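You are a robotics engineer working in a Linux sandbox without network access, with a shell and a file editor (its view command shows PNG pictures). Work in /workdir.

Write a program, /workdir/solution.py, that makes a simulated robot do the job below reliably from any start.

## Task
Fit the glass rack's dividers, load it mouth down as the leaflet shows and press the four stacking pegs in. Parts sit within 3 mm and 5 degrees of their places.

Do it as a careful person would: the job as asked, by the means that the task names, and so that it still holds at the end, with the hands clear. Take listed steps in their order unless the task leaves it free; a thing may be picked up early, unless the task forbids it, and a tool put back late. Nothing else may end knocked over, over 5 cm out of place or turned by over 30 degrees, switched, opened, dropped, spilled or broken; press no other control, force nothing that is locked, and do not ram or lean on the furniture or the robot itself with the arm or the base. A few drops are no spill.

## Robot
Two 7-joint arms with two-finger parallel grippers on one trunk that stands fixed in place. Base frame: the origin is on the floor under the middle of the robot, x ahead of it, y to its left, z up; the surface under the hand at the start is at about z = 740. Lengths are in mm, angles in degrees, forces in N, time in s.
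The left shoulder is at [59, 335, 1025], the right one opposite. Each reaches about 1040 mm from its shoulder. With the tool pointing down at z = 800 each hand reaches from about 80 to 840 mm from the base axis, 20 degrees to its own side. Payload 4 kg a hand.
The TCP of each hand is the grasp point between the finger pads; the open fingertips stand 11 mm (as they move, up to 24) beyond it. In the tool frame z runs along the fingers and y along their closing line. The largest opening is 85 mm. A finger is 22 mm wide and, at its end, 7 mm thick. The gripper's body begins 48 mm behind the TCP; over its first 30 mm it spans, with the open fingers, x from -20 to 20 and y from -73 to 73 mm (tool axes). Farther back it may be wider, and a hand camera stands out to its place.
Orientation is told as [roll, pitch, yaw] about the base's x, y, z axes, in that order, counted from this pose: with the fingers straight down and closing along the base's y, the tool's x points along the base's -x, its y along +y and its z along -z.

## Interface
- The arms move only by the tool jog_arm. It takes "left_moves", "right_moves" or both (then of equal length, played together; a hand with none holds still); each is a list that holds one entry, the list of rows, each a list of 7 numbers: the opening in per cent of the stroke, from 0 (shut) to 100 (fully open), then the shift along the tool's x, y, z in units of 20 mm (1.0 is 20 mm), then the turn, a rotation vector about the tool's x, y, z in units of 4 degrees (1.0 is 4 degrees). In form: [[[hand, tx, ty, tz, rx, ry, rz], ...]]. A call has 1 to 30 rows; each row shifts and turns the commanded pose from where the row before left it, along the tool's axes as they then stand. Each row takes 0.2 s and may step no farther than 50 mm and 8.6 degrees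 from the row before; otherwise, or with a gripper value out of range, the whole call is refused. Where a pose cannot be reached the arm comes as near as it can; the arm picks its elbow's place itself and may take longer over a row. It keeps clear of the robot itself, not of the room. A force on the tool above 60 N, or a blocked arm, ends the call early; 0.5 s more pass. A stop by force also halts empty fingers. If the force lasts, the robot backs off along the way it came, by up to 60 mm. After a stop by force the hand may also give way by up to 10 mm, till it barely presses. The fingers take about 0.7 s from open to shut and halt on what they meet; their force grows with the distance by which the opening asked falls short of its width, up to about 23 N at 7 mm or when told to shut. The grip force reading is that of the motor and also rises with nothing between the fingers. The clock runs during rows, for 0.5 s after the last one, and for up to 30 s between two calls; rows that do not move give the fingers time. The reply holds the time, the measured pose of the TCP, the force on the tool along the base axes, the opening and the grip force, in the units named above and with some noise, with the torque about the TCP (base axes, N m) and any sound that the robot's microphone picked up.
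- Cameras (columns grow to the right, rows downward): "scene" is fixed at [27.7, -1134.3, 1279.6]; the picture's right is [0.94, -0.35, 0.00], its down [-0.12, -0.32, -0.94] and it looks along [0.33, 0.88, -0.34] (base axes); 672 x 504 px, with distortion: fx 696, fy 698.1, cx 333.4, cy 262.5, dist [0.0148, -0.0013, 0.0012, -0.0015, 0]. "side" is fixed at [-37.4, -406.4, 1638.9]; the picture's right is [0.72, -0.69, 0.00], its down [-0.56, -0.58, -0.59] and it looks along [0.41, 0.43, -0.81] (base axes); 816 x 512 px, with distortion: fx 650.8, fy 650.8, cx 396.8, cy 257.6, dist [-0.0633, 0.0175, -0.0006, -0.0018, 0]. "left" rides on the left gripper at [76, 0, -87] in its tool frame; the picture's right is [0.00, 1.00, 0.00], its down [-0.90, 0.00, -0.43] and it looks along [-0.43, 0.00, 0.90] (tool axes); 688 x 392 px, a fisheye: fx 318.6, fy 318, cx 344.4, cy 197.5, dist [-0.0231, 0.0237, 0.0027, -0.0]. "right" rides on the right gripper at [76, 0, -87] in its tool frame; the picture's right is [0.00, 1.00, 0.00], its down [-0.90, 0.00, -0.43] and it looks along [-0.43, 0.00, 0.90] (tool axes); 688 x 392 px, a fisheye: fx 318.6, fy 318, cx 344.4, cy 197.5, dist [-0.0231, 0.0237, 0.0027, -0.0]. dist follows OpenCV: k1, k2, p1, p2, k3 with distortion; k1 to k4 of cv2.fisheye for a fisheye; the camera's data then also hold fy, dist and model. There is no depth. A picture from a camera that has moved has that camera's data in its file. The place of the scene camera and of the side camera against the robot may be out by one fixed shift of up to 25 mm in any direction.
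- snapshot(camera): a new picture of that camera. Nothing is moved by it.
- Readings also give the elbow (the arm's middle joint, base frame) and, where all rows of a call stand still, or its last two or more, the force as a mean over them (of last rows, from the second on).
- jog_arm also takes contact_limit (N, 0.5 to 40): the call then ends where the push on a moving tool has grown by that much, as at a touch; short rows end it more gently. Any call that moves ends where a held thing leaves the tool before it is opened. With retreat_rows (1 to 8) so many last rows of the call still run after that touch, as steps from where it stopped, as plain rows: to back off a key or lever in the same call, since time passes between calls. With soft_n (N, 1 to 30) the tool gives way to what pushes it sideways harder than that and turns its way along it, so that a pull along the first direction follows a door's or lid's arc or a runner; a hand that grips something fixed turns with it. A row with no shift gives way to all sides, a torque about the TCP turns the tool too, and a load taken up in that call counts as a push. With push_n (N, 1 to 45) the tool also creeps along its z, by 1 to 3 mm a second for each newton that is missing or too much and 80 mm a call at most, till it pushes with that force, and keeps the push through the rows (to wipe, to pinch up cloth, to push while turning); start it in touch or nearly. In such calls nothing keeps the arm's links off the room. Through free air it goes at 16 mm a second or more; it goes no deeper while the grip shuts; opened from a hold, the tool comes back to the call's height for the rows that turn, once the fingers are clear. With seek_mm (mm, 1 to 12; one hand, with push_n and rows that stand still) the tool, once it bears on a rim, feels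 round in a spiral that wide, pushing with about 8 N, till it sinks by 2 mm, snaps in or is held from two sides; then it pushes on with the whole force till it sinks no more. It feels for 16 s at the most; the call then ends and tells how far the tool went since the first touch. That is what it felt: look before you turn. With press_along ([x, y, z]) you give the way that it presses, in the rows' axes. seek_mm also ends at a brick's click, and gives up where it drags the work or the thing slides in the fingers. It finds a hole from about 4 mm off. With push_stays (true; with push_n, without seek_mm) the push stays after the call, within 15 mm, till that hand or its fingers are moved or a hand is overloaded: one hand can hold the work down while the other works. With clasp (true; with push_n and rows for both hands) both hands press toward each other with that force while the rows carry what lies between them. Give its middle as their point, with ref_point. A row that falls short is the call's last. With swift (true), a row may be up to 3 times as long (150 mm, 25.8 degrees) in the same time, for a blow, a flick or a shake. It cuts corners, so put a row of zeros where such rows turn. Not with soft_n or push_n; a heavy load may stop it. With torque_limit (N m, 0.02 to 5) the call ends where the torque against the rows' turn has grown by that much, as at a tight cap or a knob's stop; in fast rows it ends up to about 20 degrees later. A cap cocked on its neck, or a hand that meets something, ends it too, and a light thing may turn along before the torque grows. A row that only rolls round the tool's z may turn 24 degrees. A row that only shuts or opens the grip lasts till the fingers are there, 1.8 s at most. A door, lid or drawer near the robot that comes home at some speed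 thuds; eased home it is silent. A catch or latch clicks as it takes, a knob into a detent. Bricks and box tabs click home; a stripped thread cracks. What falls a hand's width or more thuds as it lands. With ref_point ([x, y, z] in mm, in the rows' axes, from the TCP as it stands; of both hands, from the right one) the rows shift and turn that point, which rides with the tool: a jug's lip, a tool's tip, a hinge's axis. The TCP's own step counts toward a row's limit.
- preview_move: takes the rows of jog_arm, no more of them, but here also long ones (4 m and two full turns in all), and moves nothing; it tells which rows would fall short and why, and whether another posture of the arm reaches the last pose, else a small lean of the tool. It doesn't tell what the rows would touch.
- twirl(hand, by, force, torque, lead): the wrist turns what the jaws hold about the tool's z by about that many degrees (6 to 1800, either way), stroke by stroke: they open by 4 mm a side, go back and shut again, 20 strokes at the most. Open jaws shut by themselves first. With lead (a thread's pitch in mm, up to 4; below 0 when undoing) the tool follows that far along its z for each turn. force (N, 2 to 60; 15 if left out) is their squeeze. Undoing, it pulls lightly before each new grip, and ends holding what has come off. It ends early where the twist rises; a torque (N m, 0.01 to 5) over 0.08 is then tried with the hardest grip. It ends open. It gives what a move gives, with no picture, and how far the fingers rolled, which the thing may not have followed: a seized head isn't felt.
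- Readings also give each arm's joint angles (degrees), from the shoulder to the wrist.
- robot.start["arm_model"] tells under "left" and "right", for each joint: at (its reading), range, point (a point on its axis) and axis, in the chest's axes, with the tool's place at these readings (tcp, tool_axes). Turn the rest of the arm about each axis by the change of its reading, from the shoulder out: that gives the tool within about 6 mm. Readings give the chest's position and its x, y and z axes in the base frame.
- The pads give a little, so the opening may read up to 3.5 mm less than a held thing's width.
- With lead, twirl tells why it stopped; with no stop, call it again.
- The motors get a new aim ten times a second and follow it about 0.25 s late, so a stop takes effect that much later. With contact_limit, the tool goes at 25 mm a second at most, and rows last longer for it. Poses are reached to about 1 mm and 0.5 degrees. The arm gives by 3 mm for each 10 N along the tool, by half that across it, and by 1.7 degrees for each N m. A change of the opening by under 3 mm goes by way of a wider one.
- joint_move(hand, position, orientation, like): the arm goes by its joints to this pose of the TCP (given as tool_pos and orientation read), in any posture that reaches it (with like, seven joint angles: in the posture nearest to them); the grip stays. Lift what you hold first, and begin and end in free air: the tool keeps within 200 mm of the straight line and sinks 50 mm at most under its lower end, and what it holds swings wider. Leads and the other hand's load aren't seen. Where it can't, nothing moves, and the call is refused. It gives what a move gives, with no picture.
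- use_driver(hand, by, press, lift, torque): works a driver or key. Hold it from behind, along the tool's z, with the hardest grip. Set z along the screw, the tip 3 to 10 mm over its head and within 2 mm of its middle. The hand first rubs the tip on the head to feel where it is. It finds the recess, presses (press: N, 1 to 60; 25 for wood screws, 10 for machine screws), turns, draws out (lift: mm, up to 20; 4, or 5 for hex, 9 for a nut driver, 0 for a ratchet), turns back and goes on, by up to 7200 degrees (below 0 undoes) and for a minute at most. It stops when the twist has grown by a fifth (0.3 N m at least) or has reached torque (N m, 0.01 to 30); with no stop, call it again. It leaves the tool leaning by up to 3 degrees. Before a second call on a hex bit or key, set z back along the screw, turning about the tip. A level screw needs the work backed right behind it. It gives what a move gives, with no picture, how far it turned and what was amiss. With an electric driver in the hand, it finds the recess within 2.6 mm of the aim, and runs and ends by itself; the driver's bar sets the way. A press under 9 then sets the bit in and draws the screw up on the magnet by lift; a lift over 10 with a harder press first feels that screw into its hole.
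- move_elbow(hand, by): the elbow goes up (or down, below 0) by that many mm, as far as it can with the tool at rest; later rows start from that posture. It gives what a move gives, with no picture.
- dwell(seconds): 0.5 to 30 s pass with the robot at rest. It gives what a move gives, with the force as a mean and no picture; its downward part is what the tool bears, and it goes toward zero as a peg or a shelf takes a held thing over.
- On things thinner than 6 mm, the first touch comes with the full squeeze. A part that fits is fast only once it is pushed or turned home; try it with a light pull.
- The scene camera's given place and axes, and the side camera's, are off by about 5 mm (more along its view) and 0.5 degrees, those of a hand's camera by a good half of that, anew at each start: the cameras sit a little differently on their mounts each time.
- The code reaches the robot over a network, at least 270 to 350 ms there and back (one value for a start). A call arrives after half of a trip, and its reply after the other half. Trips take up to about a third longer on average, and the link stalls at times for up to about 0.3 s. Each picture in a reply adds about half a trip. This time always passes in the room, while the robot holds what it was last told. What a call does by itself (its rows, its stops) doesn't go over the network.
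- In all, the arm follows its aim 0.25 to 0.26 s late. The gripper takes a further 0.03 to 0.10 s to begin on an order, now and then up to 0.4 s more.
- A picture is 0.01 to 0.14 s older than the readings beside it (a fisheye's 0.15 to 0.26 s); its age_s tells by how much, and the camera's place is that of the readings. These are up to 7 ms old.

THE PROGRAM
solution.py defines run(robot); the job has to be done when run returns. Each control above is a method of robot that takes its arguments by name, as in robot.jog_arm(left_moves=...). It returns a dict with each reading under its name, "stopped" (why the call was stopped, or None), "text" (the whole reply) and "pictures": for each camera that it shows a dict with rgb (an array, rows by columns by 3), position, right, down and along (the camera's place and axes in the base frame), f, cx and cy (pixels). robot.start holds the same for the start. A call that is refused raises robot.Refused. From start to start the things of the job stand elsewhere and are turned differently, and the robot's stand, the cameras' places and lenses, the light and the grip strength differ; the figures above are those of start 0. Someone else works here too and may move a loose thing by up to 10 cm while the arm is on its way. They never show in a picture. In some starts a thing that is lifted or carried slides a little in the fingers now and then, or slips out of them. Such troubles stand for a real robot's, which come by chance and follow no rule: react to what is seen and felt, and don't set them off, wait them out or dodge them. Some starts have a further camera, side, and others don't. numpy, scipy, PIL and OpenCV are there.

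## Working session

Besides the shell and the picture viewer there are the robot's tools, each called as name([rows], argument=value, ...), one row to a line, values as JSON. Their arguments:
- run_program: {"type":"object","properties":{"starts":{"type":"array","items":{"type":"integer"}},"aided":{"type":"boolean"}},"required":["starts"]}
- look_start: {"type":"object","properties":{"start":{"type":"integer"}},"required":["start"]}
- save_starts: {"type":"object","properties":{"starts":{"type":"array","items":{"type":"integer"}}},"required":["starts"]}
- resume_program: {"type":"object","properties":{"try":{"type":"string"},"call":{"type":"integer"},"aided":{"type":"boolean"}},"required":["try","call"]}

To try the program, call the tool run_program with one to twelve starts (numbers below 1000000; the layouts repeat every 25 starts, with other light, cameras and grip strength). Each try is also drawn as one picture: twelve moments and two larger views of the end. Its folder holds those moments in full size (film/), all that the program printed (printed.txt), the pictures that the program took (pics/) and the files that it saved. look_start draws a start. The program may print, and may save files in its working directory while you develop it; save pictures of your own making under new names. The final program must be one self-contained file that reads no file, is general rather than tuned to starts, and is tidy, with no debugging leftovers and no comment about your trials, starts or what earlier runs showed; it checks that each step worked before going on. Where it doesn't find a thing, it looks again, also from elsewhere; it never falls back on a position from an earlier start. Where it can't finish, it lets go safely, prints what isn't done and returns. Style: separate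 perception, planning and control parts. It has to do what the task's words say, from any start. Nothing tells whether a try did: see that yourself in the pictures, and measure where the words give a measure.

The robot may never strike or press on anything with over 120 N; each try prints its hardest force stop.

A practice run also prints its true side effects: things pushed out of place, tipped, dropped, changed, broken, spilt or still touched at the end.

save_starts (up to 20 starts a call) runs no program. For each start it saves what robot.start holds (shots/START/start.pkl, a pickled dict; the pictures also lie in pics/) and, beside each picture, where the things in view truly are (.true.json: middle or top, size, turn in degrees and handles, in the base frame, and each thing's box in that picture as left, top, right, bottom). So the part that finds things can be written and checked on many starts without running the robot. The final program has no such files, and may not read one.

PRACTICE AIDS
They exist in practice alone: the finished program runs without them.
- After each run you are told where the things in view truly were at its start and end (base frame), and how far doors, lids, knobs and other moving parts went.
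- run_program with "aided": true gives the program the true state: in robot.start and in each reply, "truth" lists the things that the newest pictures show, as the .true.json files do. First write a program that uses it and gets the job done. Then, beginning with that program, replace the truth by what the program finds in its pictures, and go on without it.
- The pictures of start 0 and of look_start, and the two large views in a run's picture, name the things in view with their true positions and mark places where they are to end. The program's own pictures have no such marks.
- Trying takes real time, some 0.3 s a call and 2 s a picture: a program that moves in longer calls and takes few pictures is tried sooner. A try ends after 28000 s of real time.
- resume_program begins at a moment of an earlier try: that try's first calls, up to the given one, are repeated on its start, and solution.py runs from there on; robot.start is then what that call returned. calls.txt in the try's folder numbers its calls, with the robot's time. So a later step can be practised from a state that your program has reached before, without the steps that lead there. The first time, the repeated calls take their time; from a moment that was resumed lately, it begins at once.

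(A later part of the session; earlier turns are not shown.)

```bash
cd /workdir; cat src/50_plan.py
```

```text
# ======================================================================================
# Planning
# ======================================================================================

SIDES = {"left": 1, "right": -1}
HIGH_HOVER, LOW_HOVER = 90.0, 42.0
HANDOVER_GAP = 120.0
FINGER_PLAY = 21.0
SHOVE = 50.0
ELBOW_SWINGS = np.radians([[20.0], [35.0], [50.0]])


def hand_angles(side, R):
    """The tool's lean as a level rotation vector, and its yaw counted within what this arm's wrist turns through."""
    axis = np.cross(-EZ, R[:, 2])
    lean = unit(axis) * angle_between(-EZ, R[:, 2])
    middle = 135.0 * SIDES[side]
    return np.array([lean[0], lean[1], middle + wrap(heading(from_rotvec(-lean) @ R @ -EX) - middle)])


def path_through(side, waypoints, step, turn_step=8.4):
    """Poses along straight lines through the waypoints, no more than a step apart, each waypoint twice."""
    poses = []
    for a, b in zip(waypoints, waypoints[1:]):
        first, last = hand_angles(side, a.R), hand_angles(side, b.R)
        change = np.hypot(*(last - first)[:2]) + abs(last[2] - first[2])
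        count = int(max(1, np.ceil(np.linalg.norm(b.p - a.p) / step), np.ceil(change / turn_step)))
        poses += poses[-1:]
        for share in np.arange(1, count + 1) / count:
            x, y, yaw = first + share * (last - first)
            poses.append(Pose(a.p + share * (b.p - a.p), from_rotvec([x, y, 0]) @ tool_axes(yaw)))
    return poses


def backed(tool, by):
    return tool.shifted(-by * tool.R[:, 2])


def raised(tool, by):
    return tool.shifted(by * EZ)


def entry_height(kind):
    """How far over its seat a part is held while the cameras check it."""
    return PIN + 16 if kind == "peg" else DIVIDER_HEIGHT + 18


def release_gap(kind):
    return 8.0 if kind in GLASSES else 11.0


def finger_floor(part):
    """How low the fingertips may go beside a part: clear of the trays' rims, unless it lies lower."""
    lowest = part.surface()[:, 2].min() + (-2.6 if part.kind in DIVIDERS else 1.0)
    return TABLE + TRAY_RIM if part.tilt < 20 else min(lowest, TABLE + TRAY_RIM)


def turns_of(kind):
    """The turns about its upright that leave a part looking the same."""
    return [level_pose(0, 0, 0, yaw) for yaw in range(0, 360, 180 if kind in DIVIDERS else 15)]


def divider_grips(tilt):
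    """Pinches on a divider's upper edge; if it has fallen, also on its lower edge and across its face."""
    for lean, along, way in itertools.product((0, 15, -15, 30, -30), (0, 10, 17, 52, 66, 80, 89), (-1, 1)):
        if along or way > 0:
            yield abs(lean) + 0.3 * abs(way * along + 6), tool_axes(0, lean), [way * along, 0, 40], 12
    if tilt < 20:
        return
    for lean, along in itertools.product((0, 30, -30), (-66, 66, 0)):
        yield 80 + abs(lean), turn(EX, 180) @ tool_axes(0, lean), [along, 0, 14], 12
    spots = [(along, 0) for along in (20, 55, 68, 80, 89)] + [(along, 7) for along in range(78, 97, 3)]
    rise = abs(np.cos(np.radians(tilt)))
    depths = [(65, 7, 90)] + [(90, 1.8 + rise * DIVIDER_HEIGHT / 2, 180 - tilt)] * bool(rise < 0.7)
    for face, way, (along, lean), (cost, past, roll) in itertools.product((1, -1), (1, -1), spots, depths):
        axes, point = turn(EX, face * roll) @ turn(EY, -way * lean), [way * along, 0, DIVIDER_HEIGHT / 2]
        yield cost + 0.2 * abs(along - 55) + lean, axes, point, past - 0.1 * lean


def glass_grips(kind, tilt):
    """Grips across a glass near its closed end; if it has fallen, also near its mouth, so as to hand it over."""
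    for lean in range(-165, 181, 15):
        if abs(lean) <= (45 if tilt < 20 else 60):
            yield abs(lean), tool_axes(0, lean), [0, 0, 68 if abs(lean) <= 45 else height_of(kind) - 20], 12
        if tilt >= 20 and abs(lean) >= 60:
            for height, past in itertools.product((28, 16), (12, 6)):
                cost = 0.6 * abs(abs(lean) - min(tilt, 135)) + 28 - height + 3 * (12 - past)
                yield cost, tool_axes(0, lean), [0, 0, height], past


def peg_grips(tilt):
    """Grips across a peg's head; for one that has fallen they end short of the table, and some go from end to end."""
    if tilt < 60:
        yield from ((abs(lean), tool_axes(0, lean), [0, 0, 37], 12) for lean in range(-45, 46, 15))
    if tilt < 20:
        return
    for lean, sign in itertools.product(range(30, 151, 15), (1, -1)):
        cos, sin = np.cos(np.radians(lean)), np.sin(np.radians(lean))
        cost = 25 + 0.4 * min(abs(lean - 55), abs(lean - 100) + 10) + 20 * cos ** 6
        for extra, height, depth in ((0, 37, 7.5), (45, 28, 3.5)):
            past = (depth - 11 * abs(cos)) / sin
            yield cost + extra, tool_axes(0, sign * lean), [0, 0, height - 0.5 * (12 - past) * cos], past
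    for sign, (aside, past) in itertools.product((1, -1), ((0, 7.5), (2, 5.3), (-2, 5.3), (5.7, 5.3), (-5.7, 5.3))):
        yield 60 + abs(aside), turn(EX, sign * 90), [aside, 0, height_of("peg") / 2], past


def grips_for(kind, tilt):
    """Ways to hold a part, the best first: their cost, and the tool's pose in the part's frame.

    They are listed as cost, the tool's axes, a point of the part and how far the fingertips go past it.
    """
    rows = divider_grips(tilt) if kind in DIVIDERS else peg_grips(tilt) if kind == "peg" else glass_grips(kind, tilt)
    grips = [(cost, Pose(np.array(point, float), R), past) for cost, R, point, past in rows]
    return [(cost, backed(grip, fingertip(grip_width(kind, grip.inverse())) - past))
            for cost, grip, past in sorted(grips, key=lambda row: row[0])]


def taking_grips(kind, in_hand):
    """The grips with which the other hand can take over a part that is held in this way, each with its cost."""
    giver = hand_balls(round(grip_width(kind, in_hand)))
    centres = in_hand.inverse().apply(giver[:, :3])
    for (cost, grip), spin in itertools.product(grips_for(kind, 0), turns_of(kind)[::1 if kind in DIVIDERS else 2]):
        taker = hand_balls(round(grip_width(kind, grip.inverse()) + FINGER_PLAY))
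        if np.min(cdist(centres, (spin @ grip).apply(taker[:, :3])) - taker[:, 3] - giver[:, 3:]) > 12:
            yield cost, spin @ grip


def skewed(part, by):
    """A part's pose once closing fingers have swung it round on the table by so many degrees."""
    return Pose(part.middle, turn(EZ, by)) @ part.pose.shifted(-part.middle)


def free_run(part, way, obstacles):
    """How far a part can slide in a direction before it meets something, up to SHOVE mm."""
    steps = np.arange(0, SHOVE + 5, 2.0)
    points = part.surface() + steps[:, None, None] * way
    gaps = np.array([obstacle.distance(points).min(axis=1) for obstacle in obstacles])
    blocked = np.any(gaps < np.minimum(gaps[:, :1], 0) - 1, axis=0)
    return steps[blocked.argmax() if blocked.any() else -1] - 4


@dataclass
class Fetch:
    """A plan to pick a part up: which hand holds it how, and where it could then go."""
    cost: float
    side: str
    part: Part
    grip: Pose
    skew: float
    opening: float
    end: Pose

    @property
    def tool(self):
        return skewed(self.part, self.skew) @ self.grip


class Planner:
    """Chooses grips, ways and viewpoints that are within reach and keep the hands clear of things."""

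    def __init__(self, scene, start):
        self.scene = scene
        self.shoulder, self.bones = {}, {}
        chest = Pose(np.array(start["chest position"], float), np.array(start["chest axes"], float).T)
        for side in SIDES:
            model = start["arm_model"][side]
            shoulder, elbow, wrist = np.array(model["point"], float)[[1, 3, 5]]
            self.shoulder[side] = chest.apply(shoulder)
            self.bones[side] = np.linalg.norm([elbow - shoulder, wrist - elbow, model["tcp"] - wrist], axis=1)
        self.random = np.random.default_rng(0)
        self.daring = 0.0

    def whim(self):
        """A random cost that makes plans differ after setbacks."""
        return self.daring * self.random.random()

    def spare(self, side, tool):
        """How far a pose is from the nearest of the arm's limits, in mm or thirds of a degree; the elbow may swing."""
        (upper, fore, hand), sign = self.bones[side], SIDES[side]
        arm = backed(tool, hand).p - self.shoulder[side]
        length = np.linalg.norm(arm)
        stretch = min(upper + fore - 8 - length, 0.4 * (length - 270))
        if stretch < 0:
            return stretch
        along, ahead = arm / length, (upper ** 2 - fore ** 2 + length ** 2) / (2 * length)
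        up = unit(EZ - along[2] * along)
        swings = np.cos(ELBOW_SWINGS) * up + sign * np.sin(ELBOW_SWINGS) * np.cross(up, along)
        forearm = unit(arm - ahead * along - np.sqrt(upper ** 2 - ahead ** 2) * swings) @ tool.R
        bend = np.degrees(np.arccos(forearm[:, 2]))
        yaw = sign * hand_angles(side, tool.R)[2]
        roll = yaw + wrap(sign * np.degrees(np.arctan2(-forearm[:, 1], -forearm[:, 0])) - yaw)
        lift = np.degrees(np.arcsin(along[2]) + np.arccos(ahead / upper))
        wrist = np.minimum.reduce([112 - bend, 0.5 * (bend - 8), roll - 3, 357 - roll]).max()
        return min(stretch, 3 * min(wrist, 92 - lift, yaw + 42, 305 - yaw))

    def strain(self, side, *tools):
        """0 where the arm reaches all these poses at ease, more near its limits, infinite beyond them."""
        spare = min(self.spare(side, tool) for tool in tools)
        return np.inf if spare < 0 else max(0.0, 0.4 * (36 - spare))

    @staticmethod
    def room(tools, opening, obstacles, floor=TABLE + TRAY_RIM):
        """The hand's least clearance in these poses; its fingertips may go down to the floor."""
        balls = hand_balls(round(opening))
        lowest = np.where(balls[:, 2] > -15, floor, TABLE + TRAY_RIM + 4) + balls[:, 3]
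        least = 10.0
        for tool in tools:
            points = tool.apply(balls[:, :3])
            if (points[:, 2] < lowest).any():
                return -1.0
            for group in (balls[:, 2] > -60, balls[:, 2] <= -60):
                least = clearance(obstacles, points[group], balls[group, 3], least)
            if least < 0:
                break
        return least

    def pick_room(self, part, tool, opening, but=None):
        """The least clearance while the hand comes down on a part, closes on it and lifts it."""
        obstacles, floor = self.scene.obstacles(but or part) + self.scene.fittings, finger_floor(part)
        width = grip_width(part.kind, tool.inverse() @ part.pose)
        least = self.room([backed(tool, by) for by in (0, 20, LOW_HOVER, HIGH_HOVER)], opening, obstacles, floor)
        for closing, lifts in (((opening + width) / 2, (0,)), (width, (0, 20, LOW_HOVER, HIGH_HOVER))):
            if least > 0:
                least = min(least, self.room([raised(tool, by) for by in lifts], closing, obstacles, floor - 0.5))
        return least

    def best_few(self, options, room_of, count=3):
        """Of (cost, *rest) options the few cheapest, a lack of room counted in; those without room are left out."""
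        kept = []
        for cost, *rest in sorted((option for option in options if np.isfinite(option[0])), key=lambda o: o[0]):
            if len(kept) >= count and cost > kept[count - 1][0]:
                break
            room = room_of(*rest)
            if room > 1.0:
                kept = sorted(kept + [(cost + 60 / room - 6, *rest)], key=lambda option: option[0])
        return kept[:count]

    def turn_cost(self, side, a, b):
        return 0.06 * np.abs(hand_angles(side, a.R) - hand_angles(side, b.R)).sum() + self.whim()

    def seats(self, side, kind, in_hand, targets, coming_from, but=None):
        """Ways to set a held part at one of the targets: cost, the target's index and the part's pose there."""
        options, rise = [], entry_height(kind)
        loose = [part for part in self.scene.loose if part is not but]
        for index, target in enumerate(targets):
            if clearance(loose, Part(kind, target).surface()) < -1:
                continue
            near_first = 0.03 * (500 - np.linalg.norm(target.p[:2] - self.shoulder[side][:2]))
            for spin in turns_of(kind):
                tool = target @ spin @ in_hand.inverse()
                if tool.R[2, 2] > (0.05 if kind == "peg" else -0.45) or abs(tool.R[2, 1]) > 0.3:
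                    continue
                cost = self.strain(side, tool, raised(tool, rise + 25)) + self.turn_cost(side, coming_from, tool)
                options.append((cost + near_first + 0.03 * SIDES[side] * target.p[1], index, target @ spin))
        obstacles = self.scene.obstacles(but) + self.scene.fittings

        def room_of(_, seat):
            tool = seat @ in_hand.inverse()
            sweep = [raised(tool, by) for by in (0, 20, rise, HIGH_HOVER)]
            opening = grip_width(kind, in_hand) + release_gap(kind)
            return self.room(sweep, opening, obstacles, finger_floor(Part(kind, seat)))

        return self.best_few(options, room_of)

    def picks(self, side, part, grip, now, but):
        """Ways to come down on a part with this grip: cost, the grip as turned round the part, skew and opening."""
        options, width = [], grip_width(part.kind, grip.inverse())
        skews = (0, 15, -15, 30, -30) if part.kind == "peg" and part.tilt >= 60 else (0,)
        for skew in skews[:3] if width > 50 else skews:
            pose, span = skewed(part, skew), width + 0.6 * abs(skew)
            for held in (spin @ grip for spin in turns_of(part.kind)):
                tool = pose @ held
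                if tool.R[2, 2] < -0.45 and (part.kind != "peg" or abs(tool.R[2, 1]) < 0.3):
                    cost = self.strain(side, tool, backed(tool, HIGH_HOVER), raised(tool, HIGH_HOVER))
                    cost += 0.8 * abs(skew) + 30 * tool.R[2, 1] ** 2 + self.turn_cost(side, now, tool)
                    options += [(cost + extra, held, skew, span + gap)
                                for extra, gap in ((0, FINGER_PLAY), (4, 11), (12, 6))]

        def room_of(held, skew, opening):
            return self.pick_room(part, skewed(part, skew) @ held, opening, but)

        return self.best_few(options, room_of, 2)

    def fetches(self, part, targets, hands, but=None, enough=6):
        """Plans to pick a part up such that it can be set at one of the targets, if any are given; the best first."""
        plans = []
        for (grip_cost, grip), side in itertools.product(grips_for(part.kind, part.tilt), SIDES):
            if len(plans) >= enough and (enough == 1 or grip_cost > plans[enough - 1].cost):
                break
            picks = self.picks(side, part, grip, hands[side], but)
            if not picks or (targets is None and not any(taking_grips(part.kind, grip.inverse()))):
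                continue
            across = 0.2 * max(0.0, -SIDES[side] * (part.middle[1] - self.scene.rack.p[1]))
            ends = [(0, 0, None)] if targets is None else self.seats(
                side, part.kind, grip.inverse(), targets, part.pose @ picks[0][1], but or part)
            plans += [Fetch(grip_cost + across + cost + end_cost, side, part, *pick, seat and seat @ grip)
                      for (cost, *pick), (end_cost, _, seat) in itertools.product(picks, ends[:2])]
            plans.sort(key=lambda plan: plan.cost)
        return plans

    def route(self, side, start, goal, opening, load=None, others=(), but=None):
        """Waypoints that lead up, across and down to the goal by a short, safe way; None if there are none."""
        balls = np.vstack([hand_balls(round(opening))[::5], body_balls()])
        if load is not None:
            balls = np.vstack([balls, np.column_stack([load, np.zeros(len(load))])])
        tall = list(others) + ([self.scene.leaflet] if self.scene.leaflet else [])
        low = [obstacle for obstacle in self.scene.obstacles(but) if obstacle is not self.scene.leaflet]

        def gaps(*tools):
            """The room beyond the safe margins: beside the tall things, and over the table and the low ones."""
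            points = np.vstack([tool.apply(balls[:, :3]) for tool in tools])
            radii = np.tile(balls[:, 3], len(tools))
            over, under = np.min(points[:, 2] - radii) - TABLE - CLIP_TOP - 12, points[:, 2] - radii < TABLE + 190
            if over > -1 and under.any():
                over = min(over, clearance(low, points[under], radii[under], 15) - 14)
            return clearance(tall, points, radii, 12) - 8, over

        def column(end, tight):
            free = []
            for tool in (raised(end, by) for by in np.arange(0, 300, 10)):
                beside, over = gaps(tool)
                if beside < tight or self.spare(side, tool) < min(0, self.spare(side, end) - 8):
                    break
                free += [tool] * bool(over > 0)
            return free[:1] + free[1:14:3]

        def free(a, b):
            if (id(a), id(b)) not in tried:
                tools = [a] + path_through(side, [a, b], 15.0)
                beside, over = gaps(*tools)
                leaving, arriving = any(a is tool for tool in exits), any(b is tool for tool in entries)
                tried[id(a), id(b)] = (over > -1 and beside >= min(tight_start * leaving, tight_goal * arriving)
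                                       and min(self.spare(side, tool) for tool in tools[::3]) >= least_spare)
            return tried[id(a), id(b)]

        def length(way):
            points = np.array([tool.p for tool in (start, *way, goal)])
            return np.linalg.norm(np.diff(points, axis=0), axis=1).sum() + 0.5 * points[:, 2].max() + 15 * len(way)

        tight_start, tight_goal = min(0, gaps(start)[0] - 1), np.clip(gaps(goal)[0] - 1, -8, 0)
        least_spare = min(0, self.spare(side, start) - 8)
        exits, entries, tried = column(start, tight_start), column(goal, tight_goal), {}
        if not exits or not entries:
            return None
        detours = [()] + [(via,) for via in self.vias(side, exits[0], entries[0]) if min(gaps(via)) > 0]
        for way in sorted(((a, *detour, b) for a in exits for b in entries for detour in detours), key=length):
            if all(free(a, b) for a, b in zip(way, way[1:])):
                return [*way, goal]
        return None

    def vias(self, side, a, b):
        """Poses by way of which the hand might get from one pose to another."""
        yaw = (hand_angles(side, a.R)[2] + hand_angles(side, b.R)[2]) / 2
        spots = [point + shift for point in (a.p, (a.p + b.p) / 2, b.p)
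                 for shift in (0, -130 * EX, 130 * SIDES[side] * EY, 130 * (SIDES[side] * EY - EX))]
        poses = [Pose(np.array([*spot[:2], z]), R) for spot in spots for R in (a.R, b.R, tool_axes(yaw))
                 for z in (max(a.p[2], b.p[2]), max(min(a.p[2], b.p[2]) + 80, TABLE + 230))]
        return [pose for pose in poses if self.spare(side, pose) > 0]

    def viewpoints(self, side, point, now, distance, earlier=()):
        """Poses from which a hand's camera looks down on a point, from another side than the earlier views."""
        options, obstacles = [], self.scene.obstacles()
        for yaw, lean in itertools.product(range(0, 360, 30), (0, 15, -15, -30, 30)):
            R = tool_axes(yaw, lean)
            sight = R @ turn(EY, -14) @ EZ
            tool = Pose(point - distance * sight - R @ CAMERA_ON_TOOL, R)
            cost = sum(1.5 * max(0.0, 42 - angle_between(sight, point - view.pose.p)) for view in earlier)
            cost += 40 * (self.scene.leaflet.distance(point - np.outer((60, 120, 180), sight)).min() < 10)
            cost += self.strain(side, tool) + self.turn_cost(side, now, tool) + 0.3 * abs(lean + 5)
            options.append((cost, tool))
        return [tool for _, tool in self.best_few(options, lambda tool: self.room([tool], STROKE, obstacles), 5)]

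    def lookouts(self, side, part, now, avoid):
        """Poses from which the idle hand's camera sees a part over the rack from aside, the best first."""
        options, sign = [], SIDES[side]
        glance = turn(EY, -12) @ turn(EX, 14 * sign)
        for swing, distance, roll in itertools.product(range(-40, 61, 10), (330, 370, 420), (0, 25, 50)):
            away = turn(EZ, sign * (90 + swing)) @ EX
            sight = from_rotvec(42 * np.cross(EZ, away)) @ tool_axes(sign * swing) @ glance
            R = sight @ turn(EZ, -sign * roll) @ glance.T
            tool = Pose(part.middle - distance * sight[:, 2] - R @ CAMERA_ON_TOOL, R)
            edge_on = abs(unit(sight[:, 2] * [1, 1, 0]) @ part.pose.R[:, 0]) if part.kind in DIVIDERS else 0
            cost = 0.1 * (distance - 330) + 0.05 * (abs(swing) + roll) + 40 * edge_on ** 6
            options.append((self.strain(side, tool) + cost + 0.03 * np.linalg.norm(tool.p - now.p) + self.whim(), tool))
        obstacles = self.scene.obstacles() + list(avoid)
        return [tool for _, tool in self.best_few(options, lambda tool: self.room([tool], STROKE, obstacles) - 5, 4)]

    def pushes(self, part, point):
        """Sides and poses in which shut fingertips touch this point on a part's top, the best first."""
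        options = []
        for side, yaw, lean in itertools.product(SIDES, range(0, 360, 15), (0, 15, -15)):
            tool = backed(Pose(point, tool_axes(part.pose.yaw + yaw, lean)), fingertip(0))
            across = 30 * abs(tool.R[:, 0] @ part.pose.R[:, 0]) if part.kind in DIVIDERS else 0
            options.append((self.strain(side, tool, raised(tool, HIGH_HOVER)) + abs(lean) + across
                            + self.turn_cost(side, Pose(point, TOOL_DOWN), tool), side, tool))
        obstacles = [obstacle for obstacle in self.scene.obstacles() if obstacle.distance(point) > 8]
        found = self.best_few(options, lambda _, tool: self.room([raised(tool, -3), raised(tool, 30)], 0, obstacles), 6)
        return [option[1:] for option in found]

    def free_spots(self, but):
        """Level spots on and beside the trays with room round them, the best few on either side of the rack."""
        scene, spots = self.scene, []
        others = scene.obstacles(but) + scene.fittings
        for tray in scene.trays:
            points = tray.apply(box_corners(np.arange(-105, 106, 35), (-220, -75, -38, 0, 38, 75, 220), (0,)))
            points[:, 2] = scene.floor(points)
            rooms = np.array([clearance(others, point[None] + 12 * EZ, enough=90) for point in points])
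            for _ in range(3):
                best = np.argmax(rooms - 0.1 * np.abs(points[:, 0] - 500))
                spots += [points[best]] * bool(rooms[best] > 50)
                rooms[np.linalg.norm(points - points[best], axis=1) < 80] = 0
        return spots

    def stopovers(self, part, targets, hands):
        """Sets of poses in which a round part can be put down so as to get a better grip on it, the best set first."""
        spots = sorted(self.free_spots(part), key=lambda spot: np.linalg.norm(spot - part.middle))
        for spot in spots if part.tilt < 45 else ():
            yield [Pose(spot, np.eye(3))]
        for spot in spots:
            middle = spot + radius_of(part.kind, part.height / 2) * EZ
            axes = [turn(EZ, yaw) @ EX for yaw in range(0, 360, 60)]
            lying = [Part(part.kind, Pose(middle - axis * part.height / 2, axes_around(axis))) for axis in axes]
            yield [each.pose for each in lying if self.fetches(each, targets, hands, but=part, enough=1)]

    def destinations(self, part, targets, hands):
        """Where to take a part, the best first: to the targets, to the other hand (None) or to a stopover."""
        if part.kind == "peg":
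            return itertools.chain([targets], self.stopovers(part, targets, hands))
        return [None, targets] if part.kind in GLASSES and part.tilt > 45 else [targets, None]

    def handovers(self, side, kind, in_hand, hands):
        """Ways to pass a held part to the other hand: its pose in the air and that hand's grip, the best first."""
        other, options = next(each for each in SIDES if each != side), []
        spot = np.array([min(self.scene.leaflet.pose.p[0] - 140, 500), 0, TABLE + 260])
        for cost, grip in itertools.islice(taking_grips(kind, in_hand), 10):
            for R in Rotation.random(600, self.random).as_matrix():
                tools = {side: Pose(spot, R) @ in_hand.inverse(), other: Pose(spot, R) @ grip}
                if all(tool.R[2, 2] < -0.1 and SIDES[each] * tool.R[1, 2] < -0.3 for each, tool in tools.items()):
                    effort = sum(self.strain(each, tool, backed(tool, HANDOVER_GAP)) + 10 * abs(tool.R[0, 2] - 0.3)
                                 + 20 * tool.R[2, 2] + self.turn_cost(each, hands[each], tool)
                                 for each, tool in tools.items())
                    options.append((cost + effort, Pose(spot, R), grip))
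        options = sorted((option for option in options if np.isfinite(option[0])), key=lambda option: option[0])
        return [option[1:] for option in options[:8]]

    def shoves_toward(self, part, way, run, obstacles):
        """Ways for shut fingertips to push a part so far in this direction: cost, side, start and end."""
        options, floor = [], finger_floor(part)
        reach = DIVIDER_HALF - 10 if part.kind in DIVIDERS else part.height / 2 - 5
        for along, depth, yaw in itertools.product((0, reach, -reach), (12, 0), heading(way) + np.arange(0, 360, 90)):
            point = part.middle + along * part.lengthwise
            tip = Pose(np.array([*point[:2], max(floor + 2, point[2] - depth)]), tool_axes(yaw))
            starts = (backed(tip, fingertip(0)).shifted(-by * way) for by in range(10, 140, 3))
            start = next((start for start in starts if self.room([start], 0, [part], floor) > 4), None)
            for side in SIDES if start else ():
                end = start.shifted((run + 6) * way)
                cost = self.strain(side, start, end, raised(start, HIGH_HOVER)) - 0.03 * SIDES[side] * point[1]
                cost += self.turn_cost(side, Pose(point, TOOL_DOWN), start) - 0.5 * depth
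                options.append((cost + 0.3 * abs(np.cross(way, point - part.middle)[2]), side, start, end))

        def room_of(_, start, end):
            sweep = [raised(tool, by) for tool in (start, end) for by in (0, 20, LOW_HOVER, HIGH_HOVER)]
            return self.room(sweep + [start.shifted((end.p - start.p) / 2)], 0, obstacles, floor)

        return self.best_few(options, room_of, 2)

    def shoves(self, part):
        """Sides, starts and ends for pushing a fallen part out to where it can be gripped, the best first."""
        options, obstacles = [], self.scene.obstacles(part) + self.scene.fittings
        for way in circle(16) @ turn(EZ, heading(part.lengthwise)).T:
            run = free_run(part, way, obstacles)
            pushes = self.shoves_toward(part, way, run, obstacles) if run > 9 else []
            moved = Part(part.kind, part.pose.shifted(run * way))
            freed = bool(pushes) and any(self.picks(side, moved, grip, pushes[0][2], part)
                                         for _, grip in grips_for(part.kind, part.tilt) for side in SIDES)
            options += [(cost - 60 * freed - 0.5 * run, *rest) for cost, *rest in pushes]
        return [option[1:] for option in sorted(options, key=lambda option: option[0])[:4]]
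```

```bash
cd /workdir; cat src/60_arm.py
```

```text
# ======================================================================================
# Control
# ======================================================================================

ARM_SPRING = 1.2  # N for each mm that a pressing hand stays behind its aim
PEG_PUSH = 20.0
ELBOW_OUT = [-40, 20, -60, 95, 20, 70, 140]
EASY_JOINTS = np.array([[-115, 5, -150, 0, -80, 0, -180], [110, 126, 35, 145, 120, 117, 180]])


class Setback(Exception):
    """A step did not work out; the job takes stock and tries again."""


class Arm:
    """One arm: moves its hand along straight lines, works its fingers and takes its pictures."""

    def __init__(self, robot, side, readings):
        self.robot, self.side, self.readings = robot, side, readings
        self.mount = np.zeros(9)
        self.aim = self.pose
        self.asked = self.opening
        self.casts = []
        self.other = None

    def read(self, name):
        return self.readings[f"{self.side}_{name}"]

    @property
    def pose(self):
        angles = Rotation.from_euler("xyz", self.read("orientation"), degrees=True)
        return Pose(self.read("tool_pos") + self.mount[6:], angles.as_matrix() @ TOOL_DOWN)

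    @property
    def opening(self):
        return float(self.read("grip_width"))

    @property
    def force(self):
        return np.array(self.read("ft_force"), float)

    @property
    def pressing(self):
        return np.linalg.norm(self.force) > 3

    @property
    def stopped(self):
        return self.readings.get("stopped") or ""

    @property
    def heard(self):
        return str(self.readings.get("heard") or "")

    @property
    def twisted(self):
        """Whether the arm has got into a posture from which its joints soon come to their ends."""
        joints = np.array(self.read("joint angles"))
        return bool(np.any((joints < EASY_JOINTS[0]) | (joints > EASY_JOINTS[1])))

    def set_mount(self, mount):
        self.aim = self.aim.shifted(mount[6:] - self.mount[6:])
        self.mount = mount

    def _rows(self, poses):
        hand = float(np.clip(100 * self.asked / STROKE, 0, 100))
        return [[hand, *(a.local(b.p) / 20).tolist(), *(to_rotvec(a.R.T @ b.R) / 4).tolist()]
                for a, b in zip([self.aim, *poses], poses)]

    def _note(self, reply):
        self.readings.clear()
        self.readings.update(reply)

    def _jog(self, poses, **options):
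        try:
            self._note(self.robot.jog_arm(**{f"{self.side}_moves": [self._rows(poses)]}, **options))
        except self.robot.Refused as refusal:
            raise Setback(f"a move of the {self.side} hand was refused") from refusal
        self.aim = poses[-1]
        if self.stopped or "push_n" in options or not (self.pressing or self.pose.near(self.aim, 6, 1.5)):
            self.aim = self.pose
        elif not self.pressing:
            shift, rotation = self.pose.p - self.aim.p, to_rotvec(self.aim.R.T @ self.pose.R)
            self.aim = Pose(self.aim.p + 0.4 * shift, self.aim.R @ from_rotvec(0.4 * rotation))

    def can_pass(self, waypoints):
        """Asks the robot whether the arm would reach all along this way."""
        poses = path_through(self.side, [self.aim, *waypoints], 400.0, 75.0)
        poses = [b for a, b in zip([None, *poses], poses) if a is not b]
        try:
            reply = self.robot.preview_move(**{f"{self.side}_moves": [self._rows(poses[:30])]})
        except self.robot.Refused:
            return True
        return "fall short" not in reply["text"]

    def move(self, *waypoints, step=40.0, **options):
        """Goes through the waypoints; tells whether the hand got there without a stop."""
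        kept = [self.aim]
        for pose in waypoints[:-1]:
            if not pose.near(kept[-1], 2, 1):
                kept.append(pose)
        poses = path_through(self.side, kept + [waypoints[-1]], step)
        poses += poses[-1:] * (1 if len(poses) < 6 or options else 3)
        for first in range(0, len(poses), 30):
            self._jog(poses[first:first + 30], **options)
            goal = poses[first:first + 30][-1]
            if not (self.stopped or options or self.pose.near(goal, 6, 3)) and self.pose.near(goal, 20, 6):
                self._jog([goal] * 2)
            if self.stopped or not self.pose.near(goal, 6, 3):
                return False
        return True

    def untwist(self, point):
        """Goes by the joints to a point, with the tool pointing down and the elbow up and out."""
        with suppress(self.robot.Refused):
            self._note(self.robot.joint_move(hand=self.side, position=(point - self.mount[6:]).tolist(),
                                             orientation=[0, 0, 0], like=ELBOW_OUT))
            self.aim = self.pose

    def nudge(self, goal, **options):
        """Moves by the difference between the goal and the hand's measured pose."""
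        pose = self.pose
        return self.move(Pose(self.aim.p + goal.p - pose.p, goal.R @ pose.R.T @ self.aim.R), **options)

    def settle(self, goal, within=0.5, tries=3):
        """Trims the hand's pose by small moves until it is within so many mm of the goal, sideways."""
        for _ in range(tries):
            shift, rotation = goal.p - self.pose.p, to_rotvec(self.pose.R.T @ goal.R)
            if np.linalg.norm(shift[:2]) < within and abs(shift[2]) < 1.5 and np.linalg.norm(rotation) < 0.5:
                break
            if not self.nudge(goal):
                break

    def feel_to(self, goal, limit, slack):
        """Goes slowly to the goal or to a touch, and on again if over slack mm remain; gives the mm that remain."""
        way = unit(goal.p - self.pose.p)
        left = (goal.p - self.pose.p) @ way
        for _ in range(4):
            self.nudge(goal, step=5.0, contact_limit=limit)
            before, left = left, (goal.p - self.pose.p) @ way
            if left < slack or before - left < 1.5 or "left the tool" in self.stopped:
                break
        return float(left)

    def press(self, force, most):
        """Presses straight down up to the force or by most mm, then eases off; gives what was heard."""
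        start, sounds = self.pose.p[2], ""
        for _ in range(3):
            missing, left = force - self.force[2], most - (start - self.pose.p[2])
            if missing < 3 or left < 0.5:
                break
            self.move(raised(self.aim, -missing / ARM_SPRING - min(left, 8)), step=5.0, contact_limit=float(missing))
            sounds += self.heard
            if self.stopped:
                break
        self.ease()
        return sounds

    def ease(self):
        """Takes the push off whatever the hand presses on."""
        if self.pressing:
            self.move(self.pose, step=10.0)

    def seek(self, force, width):
        """Presses down and feels round for a hole; gives what was heard."""
        self._jog([self.aim] * 3, push_n=force, seek_mm=width, press_along=(-EZ @ self.aim.R).tolist())
        return self.heard

    def grip(self, opening):
        self.asked = opening
        self._jog([self.aim] * 2)

    def draw_back(self, by):
        """Opens the fingers a little and draws the hand back along them."""
        self.grip(min(self.opening + 14, STROKE))
        self.move(backed(self.aim, by), step=20.0)

    def block(self, tool=None):
        """Boxes round the hand and its camera, for the other hand to keep clear of."""
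        tool = tool or self.pose
        return [Block.spanning(tool, (-60, 85), (-85, 85), (-380, 35)),
                Block.spanning(tool, (0, 120), (-45, 45), (-140, -65))]

    def view(self, picture):
        solids = [arm.pose.apply(part) for arm in (self, self.other) for part in finger_parts(arm.opening)]
        ball = np.vstack([np.eye(3), -np.eye(3), unit(box_corners(*[(-1, 1)] * 3))]) * 1.15
        solids += [self.other.pose.apply(b[:3] + b[3] * ball) for b in body_balls()]
        view = View(picture, solids, self.mount)
        self.casts.append(view.cast)
        view.cast = np.median(self.casts, axis=0)
        return view

    def look(self):
        return self.view(self.robot.snapshot(camera=self.side)["pictures"][self.side])
```

```bash
cd /workdir; sed -n 1,380p src/70_job.py
```

```text
@dataclass
class Load:
    """A part in a hand, with its pose in the tool's frame; if that is awkward, it has to be gripped anew."""
    arm: Arm
    kind: str
    in_hand: Pose
    awkward: bool

    @property
    def part(self):
        return Part(self.kind, self.arm.pose @ self.in_hand)

    @property
    def lost(self):
        return "left the tool" in self.arm.stopped or self.arm.opening < 0.5 * grip_width(self.kind, self.in_hand)

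    def tool_for(self, pose):
        return pose @ self.in_hand.inverse()


class Job:
    """Takes the leaflet's steps one by one, checks each, and starts a step anew after a setback."""

    def __init__(self, robot):
        self.robot = robot
        readings = dict(robot.start)
        left, right = (Arm(robot, side, readings) for side in SIDES)
        left.other, right.other = right, left
        self.arms = {"left": left, "right": right}
        self.scene = Scene()
        self.planner = Planner(self.scene, robot.start)
        self.load = None
        self.last_seen = None
        self.dropped = False

    # ---- Moving about

    @property
    def hands(self):
        return {side: arm.pose for side, arm in self.arms.items()}

    def carries(self, arm):
        return bool(self.load) and self.load.arm is arm

    def check_hold(self):
        load = self.load
        if load and load.lost:
            self.load, self.last_seen, self.dropped = None, load.part, True
            raise Setback(f"the {NAMES[load.kind]} slipped out of the fingers")

    def go(self, arm, *waypoints, step=40.0):
        arrived = arm.move(*waypoints, step=step)
        self.check_hold()
        if not arrived:
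            raise Setback(f"the {arm.side} hand did not get where it was sent")

    def way(self, arm, goal):
        load = Part(self.load.kind, self.load.in_hand).surface() if self.carries(arm) else None
        others = arm.other.block() + ([self.load.part] if self.carries(arm.other) else [])
        return self.planner.route(arm.side, arm.aim, goal, max(arm.opening, arm.asked), load, others)

    def reach(self, arm, *goals):
        """Goes over the things on the table to the first of the goals that has a free way; tells whether one had."""
        for goal in goals:
            way = self.way(arm, goal)
            if way and arm.can_pass(way):
                self.go(arm, *way, step=28.0 if self.carries(arm) else 45.0)
                return True
        return False

    def travel(self, arm, *goals):
        """Like reach; if need be, by way of the parking spot and with the other hand out of the way."""
        if self.reach(arm, *goals):
            return
        self.park(arm, untwist=True)
        if self.reach(arm, *goals):
            return
        if not self.carries(arm.other):
            self.park(arm.other)
        if not self.reach(arm, *goals):
            raise Setback(f"there is no free way for the {arm.side} hand")

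    def park(self, arm, untwist=False):
        """Takes a hand high up to its own side, and sets its arm's posture right there if it needs that."""
        y = SIDES[arm.side] * 450 + (self.scene.rack.p[1] / 3 if self.scene.rack else 0)
        spot = Pose(np.array([445.0, y, TABLE + 290]), tool_axes(0))
        there = np.linalg.norm(arm.pose.p - spot.p) < 20 or self.reach(arm, spot)
        if not there:
            inward = np.array([min(arm.pose.p[0], 480), *arm.pose.p[1:]])
            self.reach(arm, *(Pose(np.array([x, y, z]), arm.pose.R) for z in (spot.p[2], spot.p[2] - 50)
                              for x, y, _ in (spot.p, (spot.p + inward) / 2, inward)))
        if (untwist or arm.twisted or not there) and arm.pose.p[2] > TABLE + 225:
            arm.untwist(spot.p)
            self.check_hold()

    def look_at(self, point, distance, arm=None, earlier=()):
        """A picture from over a point, by the hand on that side."""
        arm = arm or self.arms["left" if point[1] > self.scene.rack.p[1] - 40 else "right"]
        if np.linalg.norm((arm.other.pose.p - point)[:2]) < 330:
            self.park(arm.other)
        arm.asked = STROKE
        self.travel(arm, *self.planner.viewpoints(arm.side, point, arm.pose, distance, earlier))
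        return arm.look()

    # ---- Getting to know the scene

    def find_rack(self):
        left, right = self.arms.values()
        left.asked = right.asked = STROKE
        self.park(right)
        if left.twisted:
            self.park(left)
        views = [right.look()]
        for x, y in ((420, 60), (400, -80), (470, 200)):
            self.go(left, Pose(np.array([x, y, TABLE + 300.0]), tool_axes(0)))
            views.append(left.look())
            rack = face_tag(views, search_rack(views))
            self.scene.leaflet = find_leaflet(views)
            if rack and self.scene.leaflet:
                self.scene.rack = rack
                return
        raise Setback("the rack and the leaflet were not both seen")

    def calibrate(self, arm, anchor):
        """Fits a camera's mount from views all round the rack. The anchor's arm gives the frame for both."""
        scene, sign, views = self.scene, SIDES[arm.side], []
        self.park(arm.other)
        arm.asked = STROKE
        for yaw, lean, x, y, distance in ((0, 0, 0, 120, 260), (0, 0, 0, 0, 230), (0, 22, -30, 0, 240),
                                          (90, -22, 0, 0, 240), (180, -22, 0, 0, 240), (180, -10, -20, 130, 260)):
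            R = tool_axes(sign * yaw, lean)
            aimed = scene.rack.p + [x, sign * y, RACK_WALL]
            tool = Pose(aimed - distance * R @ turn(EY, -17) @ EZ - R @ CAMERA_ON_TOOL, R)
            if self.reach(arm, tool):
                views.append(arm.look())
        mount, rack, share = fit_mount(views, search_known_rack(views, scene.rack))
        if len(views) < 4 or share < 0.6:
            raise Setback("the rack did not keep its place in the pictures")
        shift = (scene.rack.p - rack.p) * [1, 1, 0]
        shift = (0 if anchor or np.linalg.norm(shift) > 2 else shift) + (TABLE - rack.p[2]) * EZ
        arm.set_mount(np.append(mount, shift))
        scene.rack = rack.shifted(shift)
        for view in views:
            view.set_mount(arm.mount)
        return views

    def survey(self):
        scene = self.scene
        self.find_rack()
        views = {}
        for arm in self.arms.values():
            views[arm.side] = self.calibrate(arm, anchor=arm.side == "left")
            beside = scene.rack.p[1] + SIDES[arm.side] * 300
            for x in (660, 380):
                views[arm.side].append(self.look_at(np.array([x, beside, TABLE]), 350.0, arm))
        scene.leaflet = find_leaflet(views["left"][:4] + views["right"][:4]) or scene.leaflet
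        plan = read_plan(views["left"] + views["right"], scene.leaflet)
        if not plan:
            view = self.look_at(scene.leaflet.page.apply([*PAGE_PLAN, 0]) - 60 * EX, 260.0)
            plan = read_plan([view], find_leaflet([view]) or scene.leaflet)
        if not plan:
            raise Setback("the leaflet's plan could not be read")
        scene.places = rack_places(plan)
        for kinds in (("green", "brass", "blue", "yellow"), SEARCH_ORDER):
            scene.find_trays([view for side in SIDES for view in views[side][:1] + views[side][-3:]])
            scene.loose = []
            for kind, side in itertools.product(kinds, SIDES):
                centre = (560, scene.rack.p[1] + SIDES[side] * 290)
                scene.discover(views[side][:1] + views[side][-3:], kind, centre, (360, 330))
        for kind in COUNT:
            self.search(kind, COUNT[kind], 4)
        return True

    def search(self, kind, wanted, most=99):
        """Looks from more places until as many loose parts of a kind are known as are wanted."""
        scene = self.scene
        y = scene.rack.p[1]
        spots = [np.array([x, y + aside, TABLE]) for aside in (0, 280, -280, 480, -480) for x in (340, 560, 780)
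                 if abs(aside) > PAGE_HALF or x < scene.leaflet.pose.p[0]]
        if self.last_seen:
            here = np.array([*self.last_seen.middle[:2], TABLE])
            spots = [here] + sorted(spots, key=lambda spot: np.linalg.norm(spot - here))
        for spot in spots[:most]:
            if sum(part.kind == kind for part in scene.loose) >= wanted:
                break
            with suppress(Setback):
                views = [self.look_at(spot, 320.0)]
                if scene.over_rack(spot, margin=120):
                    scene.follow_rack(views)
                stray = stray_spot(views[0], kind, spot, scene.obstacles())
                if stray is not None:
                    views = self.look_round(stray, views)
                    scene.examine(views, kind, stray)
                scene.recheck(views, spot, 200.0)

    def look_round(self, point, views):
        """Adds closer pictures of a point from other sides."""
        for _ in range(3):
            with suppress(Setback):
                views = views + [self.look_at(point, 250.0, earlier=views[1:])]
        return views

    # ---- Picking up

    def post_lookout(self, arm, part, busy):
        """Puts the idle hand where its camera sees the part arrive, clear of the poses in which the other is busy."""
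        avoid = [block for tool in busy for block in arm.other.block(tool)]
        arm.asked = STROKE
        spots = self.planner.lookouts(arm.side, part, arm.pose, avoid)
        if any(spot.near(arm.pose, 45, 15) for spot in spots) and self.planner.room([arm.pose], STROKE, avoid) > 3:
            return
        if not self.load and spots and not self.way(arm, spots[0]):
            self.park(arm.other)
        if not self.reach(arm, *spots):
            self.park(arm, untwist=True)
            self.reach(arm, *spots)

    def can_follow(self, plan):
        """Posts the other hand for a plan and tells whether the arm can then go all its way."""
        arm, kind, hover = self.arms[plan.side], plan.part.kind, backed(plan.tool, HIGH_HOVER)
        if plan.end is None:
            self.park(arm.other)
            onward = [raised(plan.tool, HIGH_HOVER)]
        else:
            arrival = raised(plan.end, entry_height(kind))
            self.post_lookout(arm.other, Part(kind, arrival @ plan.grip.inverse()), [hover, plan.tool, arrival])
            load = Part(kind, plan.grip.inverse()).surface()
            onward = self.planner.route(arm.side, plan.tool, arrival, plan.opening, load, arm.other.block(), plan.part)
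            onward = onward and [*onward, plan.end]
        there = onward and self.way(arm, hover)
        return bool(there) and arm.can_pass([*there, plan.tool, *onward])

    def shove(self, part):
        """Pushes a fallen part into the open with the shut fingertips."""
        for side, start, end in self.planner.shoves(part):
            arm = self.arms[side]
            self.park(arm.other)
            arm.asked = 0
            if arm.can_pass([raised(start, HIGH_HOVER), start, end]) and self.reach(arm, raised(start, HIGH_HOVER)):
                self.go(arm, raised(start, LOW_HOVER), step=20.0)
                arm.settle(raised(start, LOW_HOVER), within=1.0)
                if arm.feel_to(start, 4.0, 4.0) < 4:
                    arm.feel_to(end, 5.0, 30.0)
                arm.move(raised(arm.pose, HIGH_HOVER), step=15.0)
                return

    def choose_fetch(self, kind, targets):
        """The best plan that the arm can follow, and whether the part has to be gripped anew after it."""
        scene = self.scene
        if self.dropped:
            self.dropped = False
            self.search(kind, sum(part.kind == kind for part in scene.loose) + 1, 4)
        self.search(kind, 1)
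        parts = sorted((part for part in scene.loose if part.kind == kind), key=lambda part: (
            part.tilt < 5, not scene.over_rack(part.middle), np.linalg.norm(part.middle - scene.rack.p)))
        for part in parts:
            for goals in self.planner.destinations(part, targets, self.hands):
                for plan in self.planner.fetches(part, goals, self.hands)[:10]:
                    if self.can_follow(plan):
                        return plan, goals is not targets
        self.last_seen = parts[0] if parts else None
        if parts and parts[0].tilt > 20:
            self.shove(parts[0])
        scene.loose = [part for part in scene.loose if part not in parts]
        raise Setback(f"no {NAMES[kind]} was found where a hand can take it")

    def close_on(self, arm, kind, tool, grip):
        """Goes the last of the way to a part and shuts the fingers; tells whether they hold it as was planned.

        Across a fallen divider they shut right on the floor; if it rears up between them, it is left standing.
        """
        arm.settle(backed(tool, LOW_HOVER), within=0.8)
        if arm.feel_to(tool, 4.0, 2.5) > 4.0:
            raise Setback(f"the fingers met something on their way to the {NAMES[kind]}")
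        width = grip_width(kind, grip.inverse())
        arm.settle(tool, within=0.8, tries=1)
        if kind in DIVIDERS and width > 30:
            arm.feel_to(raised(tool, -4), 3.0, 9.0)
        arm.grip(0)
        return -5 < arm.opening - width < 7 if width > 30 else -2.4 < arm.opening - width < 1.3

    def take_up(self, arm, kind, pose, awkward):
        in_hand = arm.pose.inverse() @ pose
        self.load = Load(arm, kind, in_hand.shifted(-Part(kind, in_hand).middle[1] * EY), awkward)

    def fetch(self, kind, targets):
        """Picks up a part of this kind, looking twice on the way down whether it is still there."""
        scene = self.scene
        for arm in self.arms.values():
            if arm.twisted:
                self.park(arm)
        plan, awkward = self.choose_fetch(kind, targets)
        arm, part = self.arms[plan.side], plan.part
        arm.asked = plan.opening
        self.travel(arm, backed(plan.tool, HIGH_HOVER))
        self.last_seen, planned = part, plan.tool
        views = [arm.look()]
        scene.recheck(views, part.middle, 110.0)
        if (part not in scene.loose or np.linalg.norm(plan.tool.p - planned.p) > 12
                or self.planner.pick_room(part, plan.tool, plan.opening) < 0.3):
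            raise Setback(f"the {NAMES[kind]} or its neighbours are not where they were")
        self.go(arm, backed(plan.tool, LOW_HOVER), step=25.0)
        views.append(arm.look())
        if scene.refit(views[1:], part).fit < FAINT_FIT:
            self.go(arm, backed(plan.tool, HIGH_HOVER))
            scene.recheck([arm.look()], part.middle, 110.0)
            raise Setback(f"the {NAMES[kind]} is no longer under the hand")
        part.pose = scene.refit(views, part).pose
        held = self.close_on(arm, kind, plan.tool, plan.grip)
        if held or arm.opening < 0.3 * grip_width(kind, plan.grip.inverse()):
            scene.loose.remove(part)
            scene.mirages += [] if held or part.fit > SURE_FIT else [(kind, part.middle)]
        if not held:
            raise Setback(f"the fingers did not close on the {NAMES[kind]}")
        self.take_up(arm, kind, skewed(part, plan.skew), awkward)

    # ---- Gripping anew

    def hand_over(self):
        """Passes the load to the other hand, which takes it by its upper end."""
        load, giver, taker = self.load, self.load.arm, self.load.arm.other
        self.park(taker, untwist=True)
        for pose, grip in self.planner.handovers(giver.side, load.kind, load.in_hand, self.hands):
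            taker.asked = grip_width(load.kind, grip.inverse()) + FINGER_PLAY
            if self.reach(giver, load.tool_for(pose)) and self.reach(taker, backed(pose @ grip, HANDOVER_GAP)):
                break
        else:
            raise Setback(f"the {NAMES[load.kind]} cannot be passed to the other hand")
        try:
            for gap in (HIGH_HOVER, LOW_HOVER):
                self.sight(rack_too=False)
                self.go(taker, backed(load.part.pose @ grip, gap), step=20.0)
            self.sight(rack_too=False)
            if not self.close_on(taker, load.kind, load.part.pose @ grip, grip):
                raise Setback(f"the fingers did not close on the {NAMES[load.kind]}")
        except Setback:
            taker.draw_back(HANDOVER_GAP)
            raise
        self.take_up(taker, load.kind, load.part.pose, False)
        giver.draw_back(HANDOVER_GAP)
        self.park(giver)

    def put_down(self, targets):
        """Sets the load on a free spot, from which it can be picked up in a better way."""
        load, arm = self.load, self.load.arm
        self.park(arm.other)
        poses = (pose for poses in self.planner.stopovers(load.part, targets, self.hands)
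                 for _, _, pose in self.planner.seats(arm.side, load.kind, load.in_hand, poses, arm.pose))
        for pose in poses:
            above = raised(load.tool_for(pose), 40)
            if arm.can_pass([*(self.way(arm, above) or [above]), load.tool_for(pose)]) and self.reach(arm, above):
                break
        else:
            self.park(arm, untwist=True)
            raise Setback(f"there is no spot to put the {NAMES[load.kind]} down on")
        self.sight(rack_too=False)
        tool = load.tool_for(pose)
        self.go(arm, raised(tool, 15), step=10.0)
        left = arm.feel_to(raised(tool, -5), 2.5, 9.0)
        self.check_hold()
        if left > 12:
            self.go(arm, raised(tool, 40))
            raise Setback(f"the {NAMES[load.kind]} met something on its way down")
        self.scene.loose.append(Part(load.kind, pose, 1.0))
        self.let_go()

    # ---- Putting in

    def sight(self, rack_too=True):
        """Measures the rack and the held part with both cameras; gives how far the part had slid."""
        load, scene = self.load, self.scene
        views = [load.arm.look(), load.arm.other.look()]
        if rack_too and not scene.follow_rack(views, [load.part]):
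            self.park(load.arm)
            scene.follow_rack([self.look_at(scene.rack.p, 380.0, load.arm.other), load.arm.look()], [load.part])
            raise Setback("the rack is not to be seen where it was")
        held = fit_held(views, load.kind, load.arm.pose, load.in_hand, scene.obstacles())
        slid = np.linalg.norm(held.surface() - Part(load.kind, load.in_hand).surface(), axis=1).max()
```

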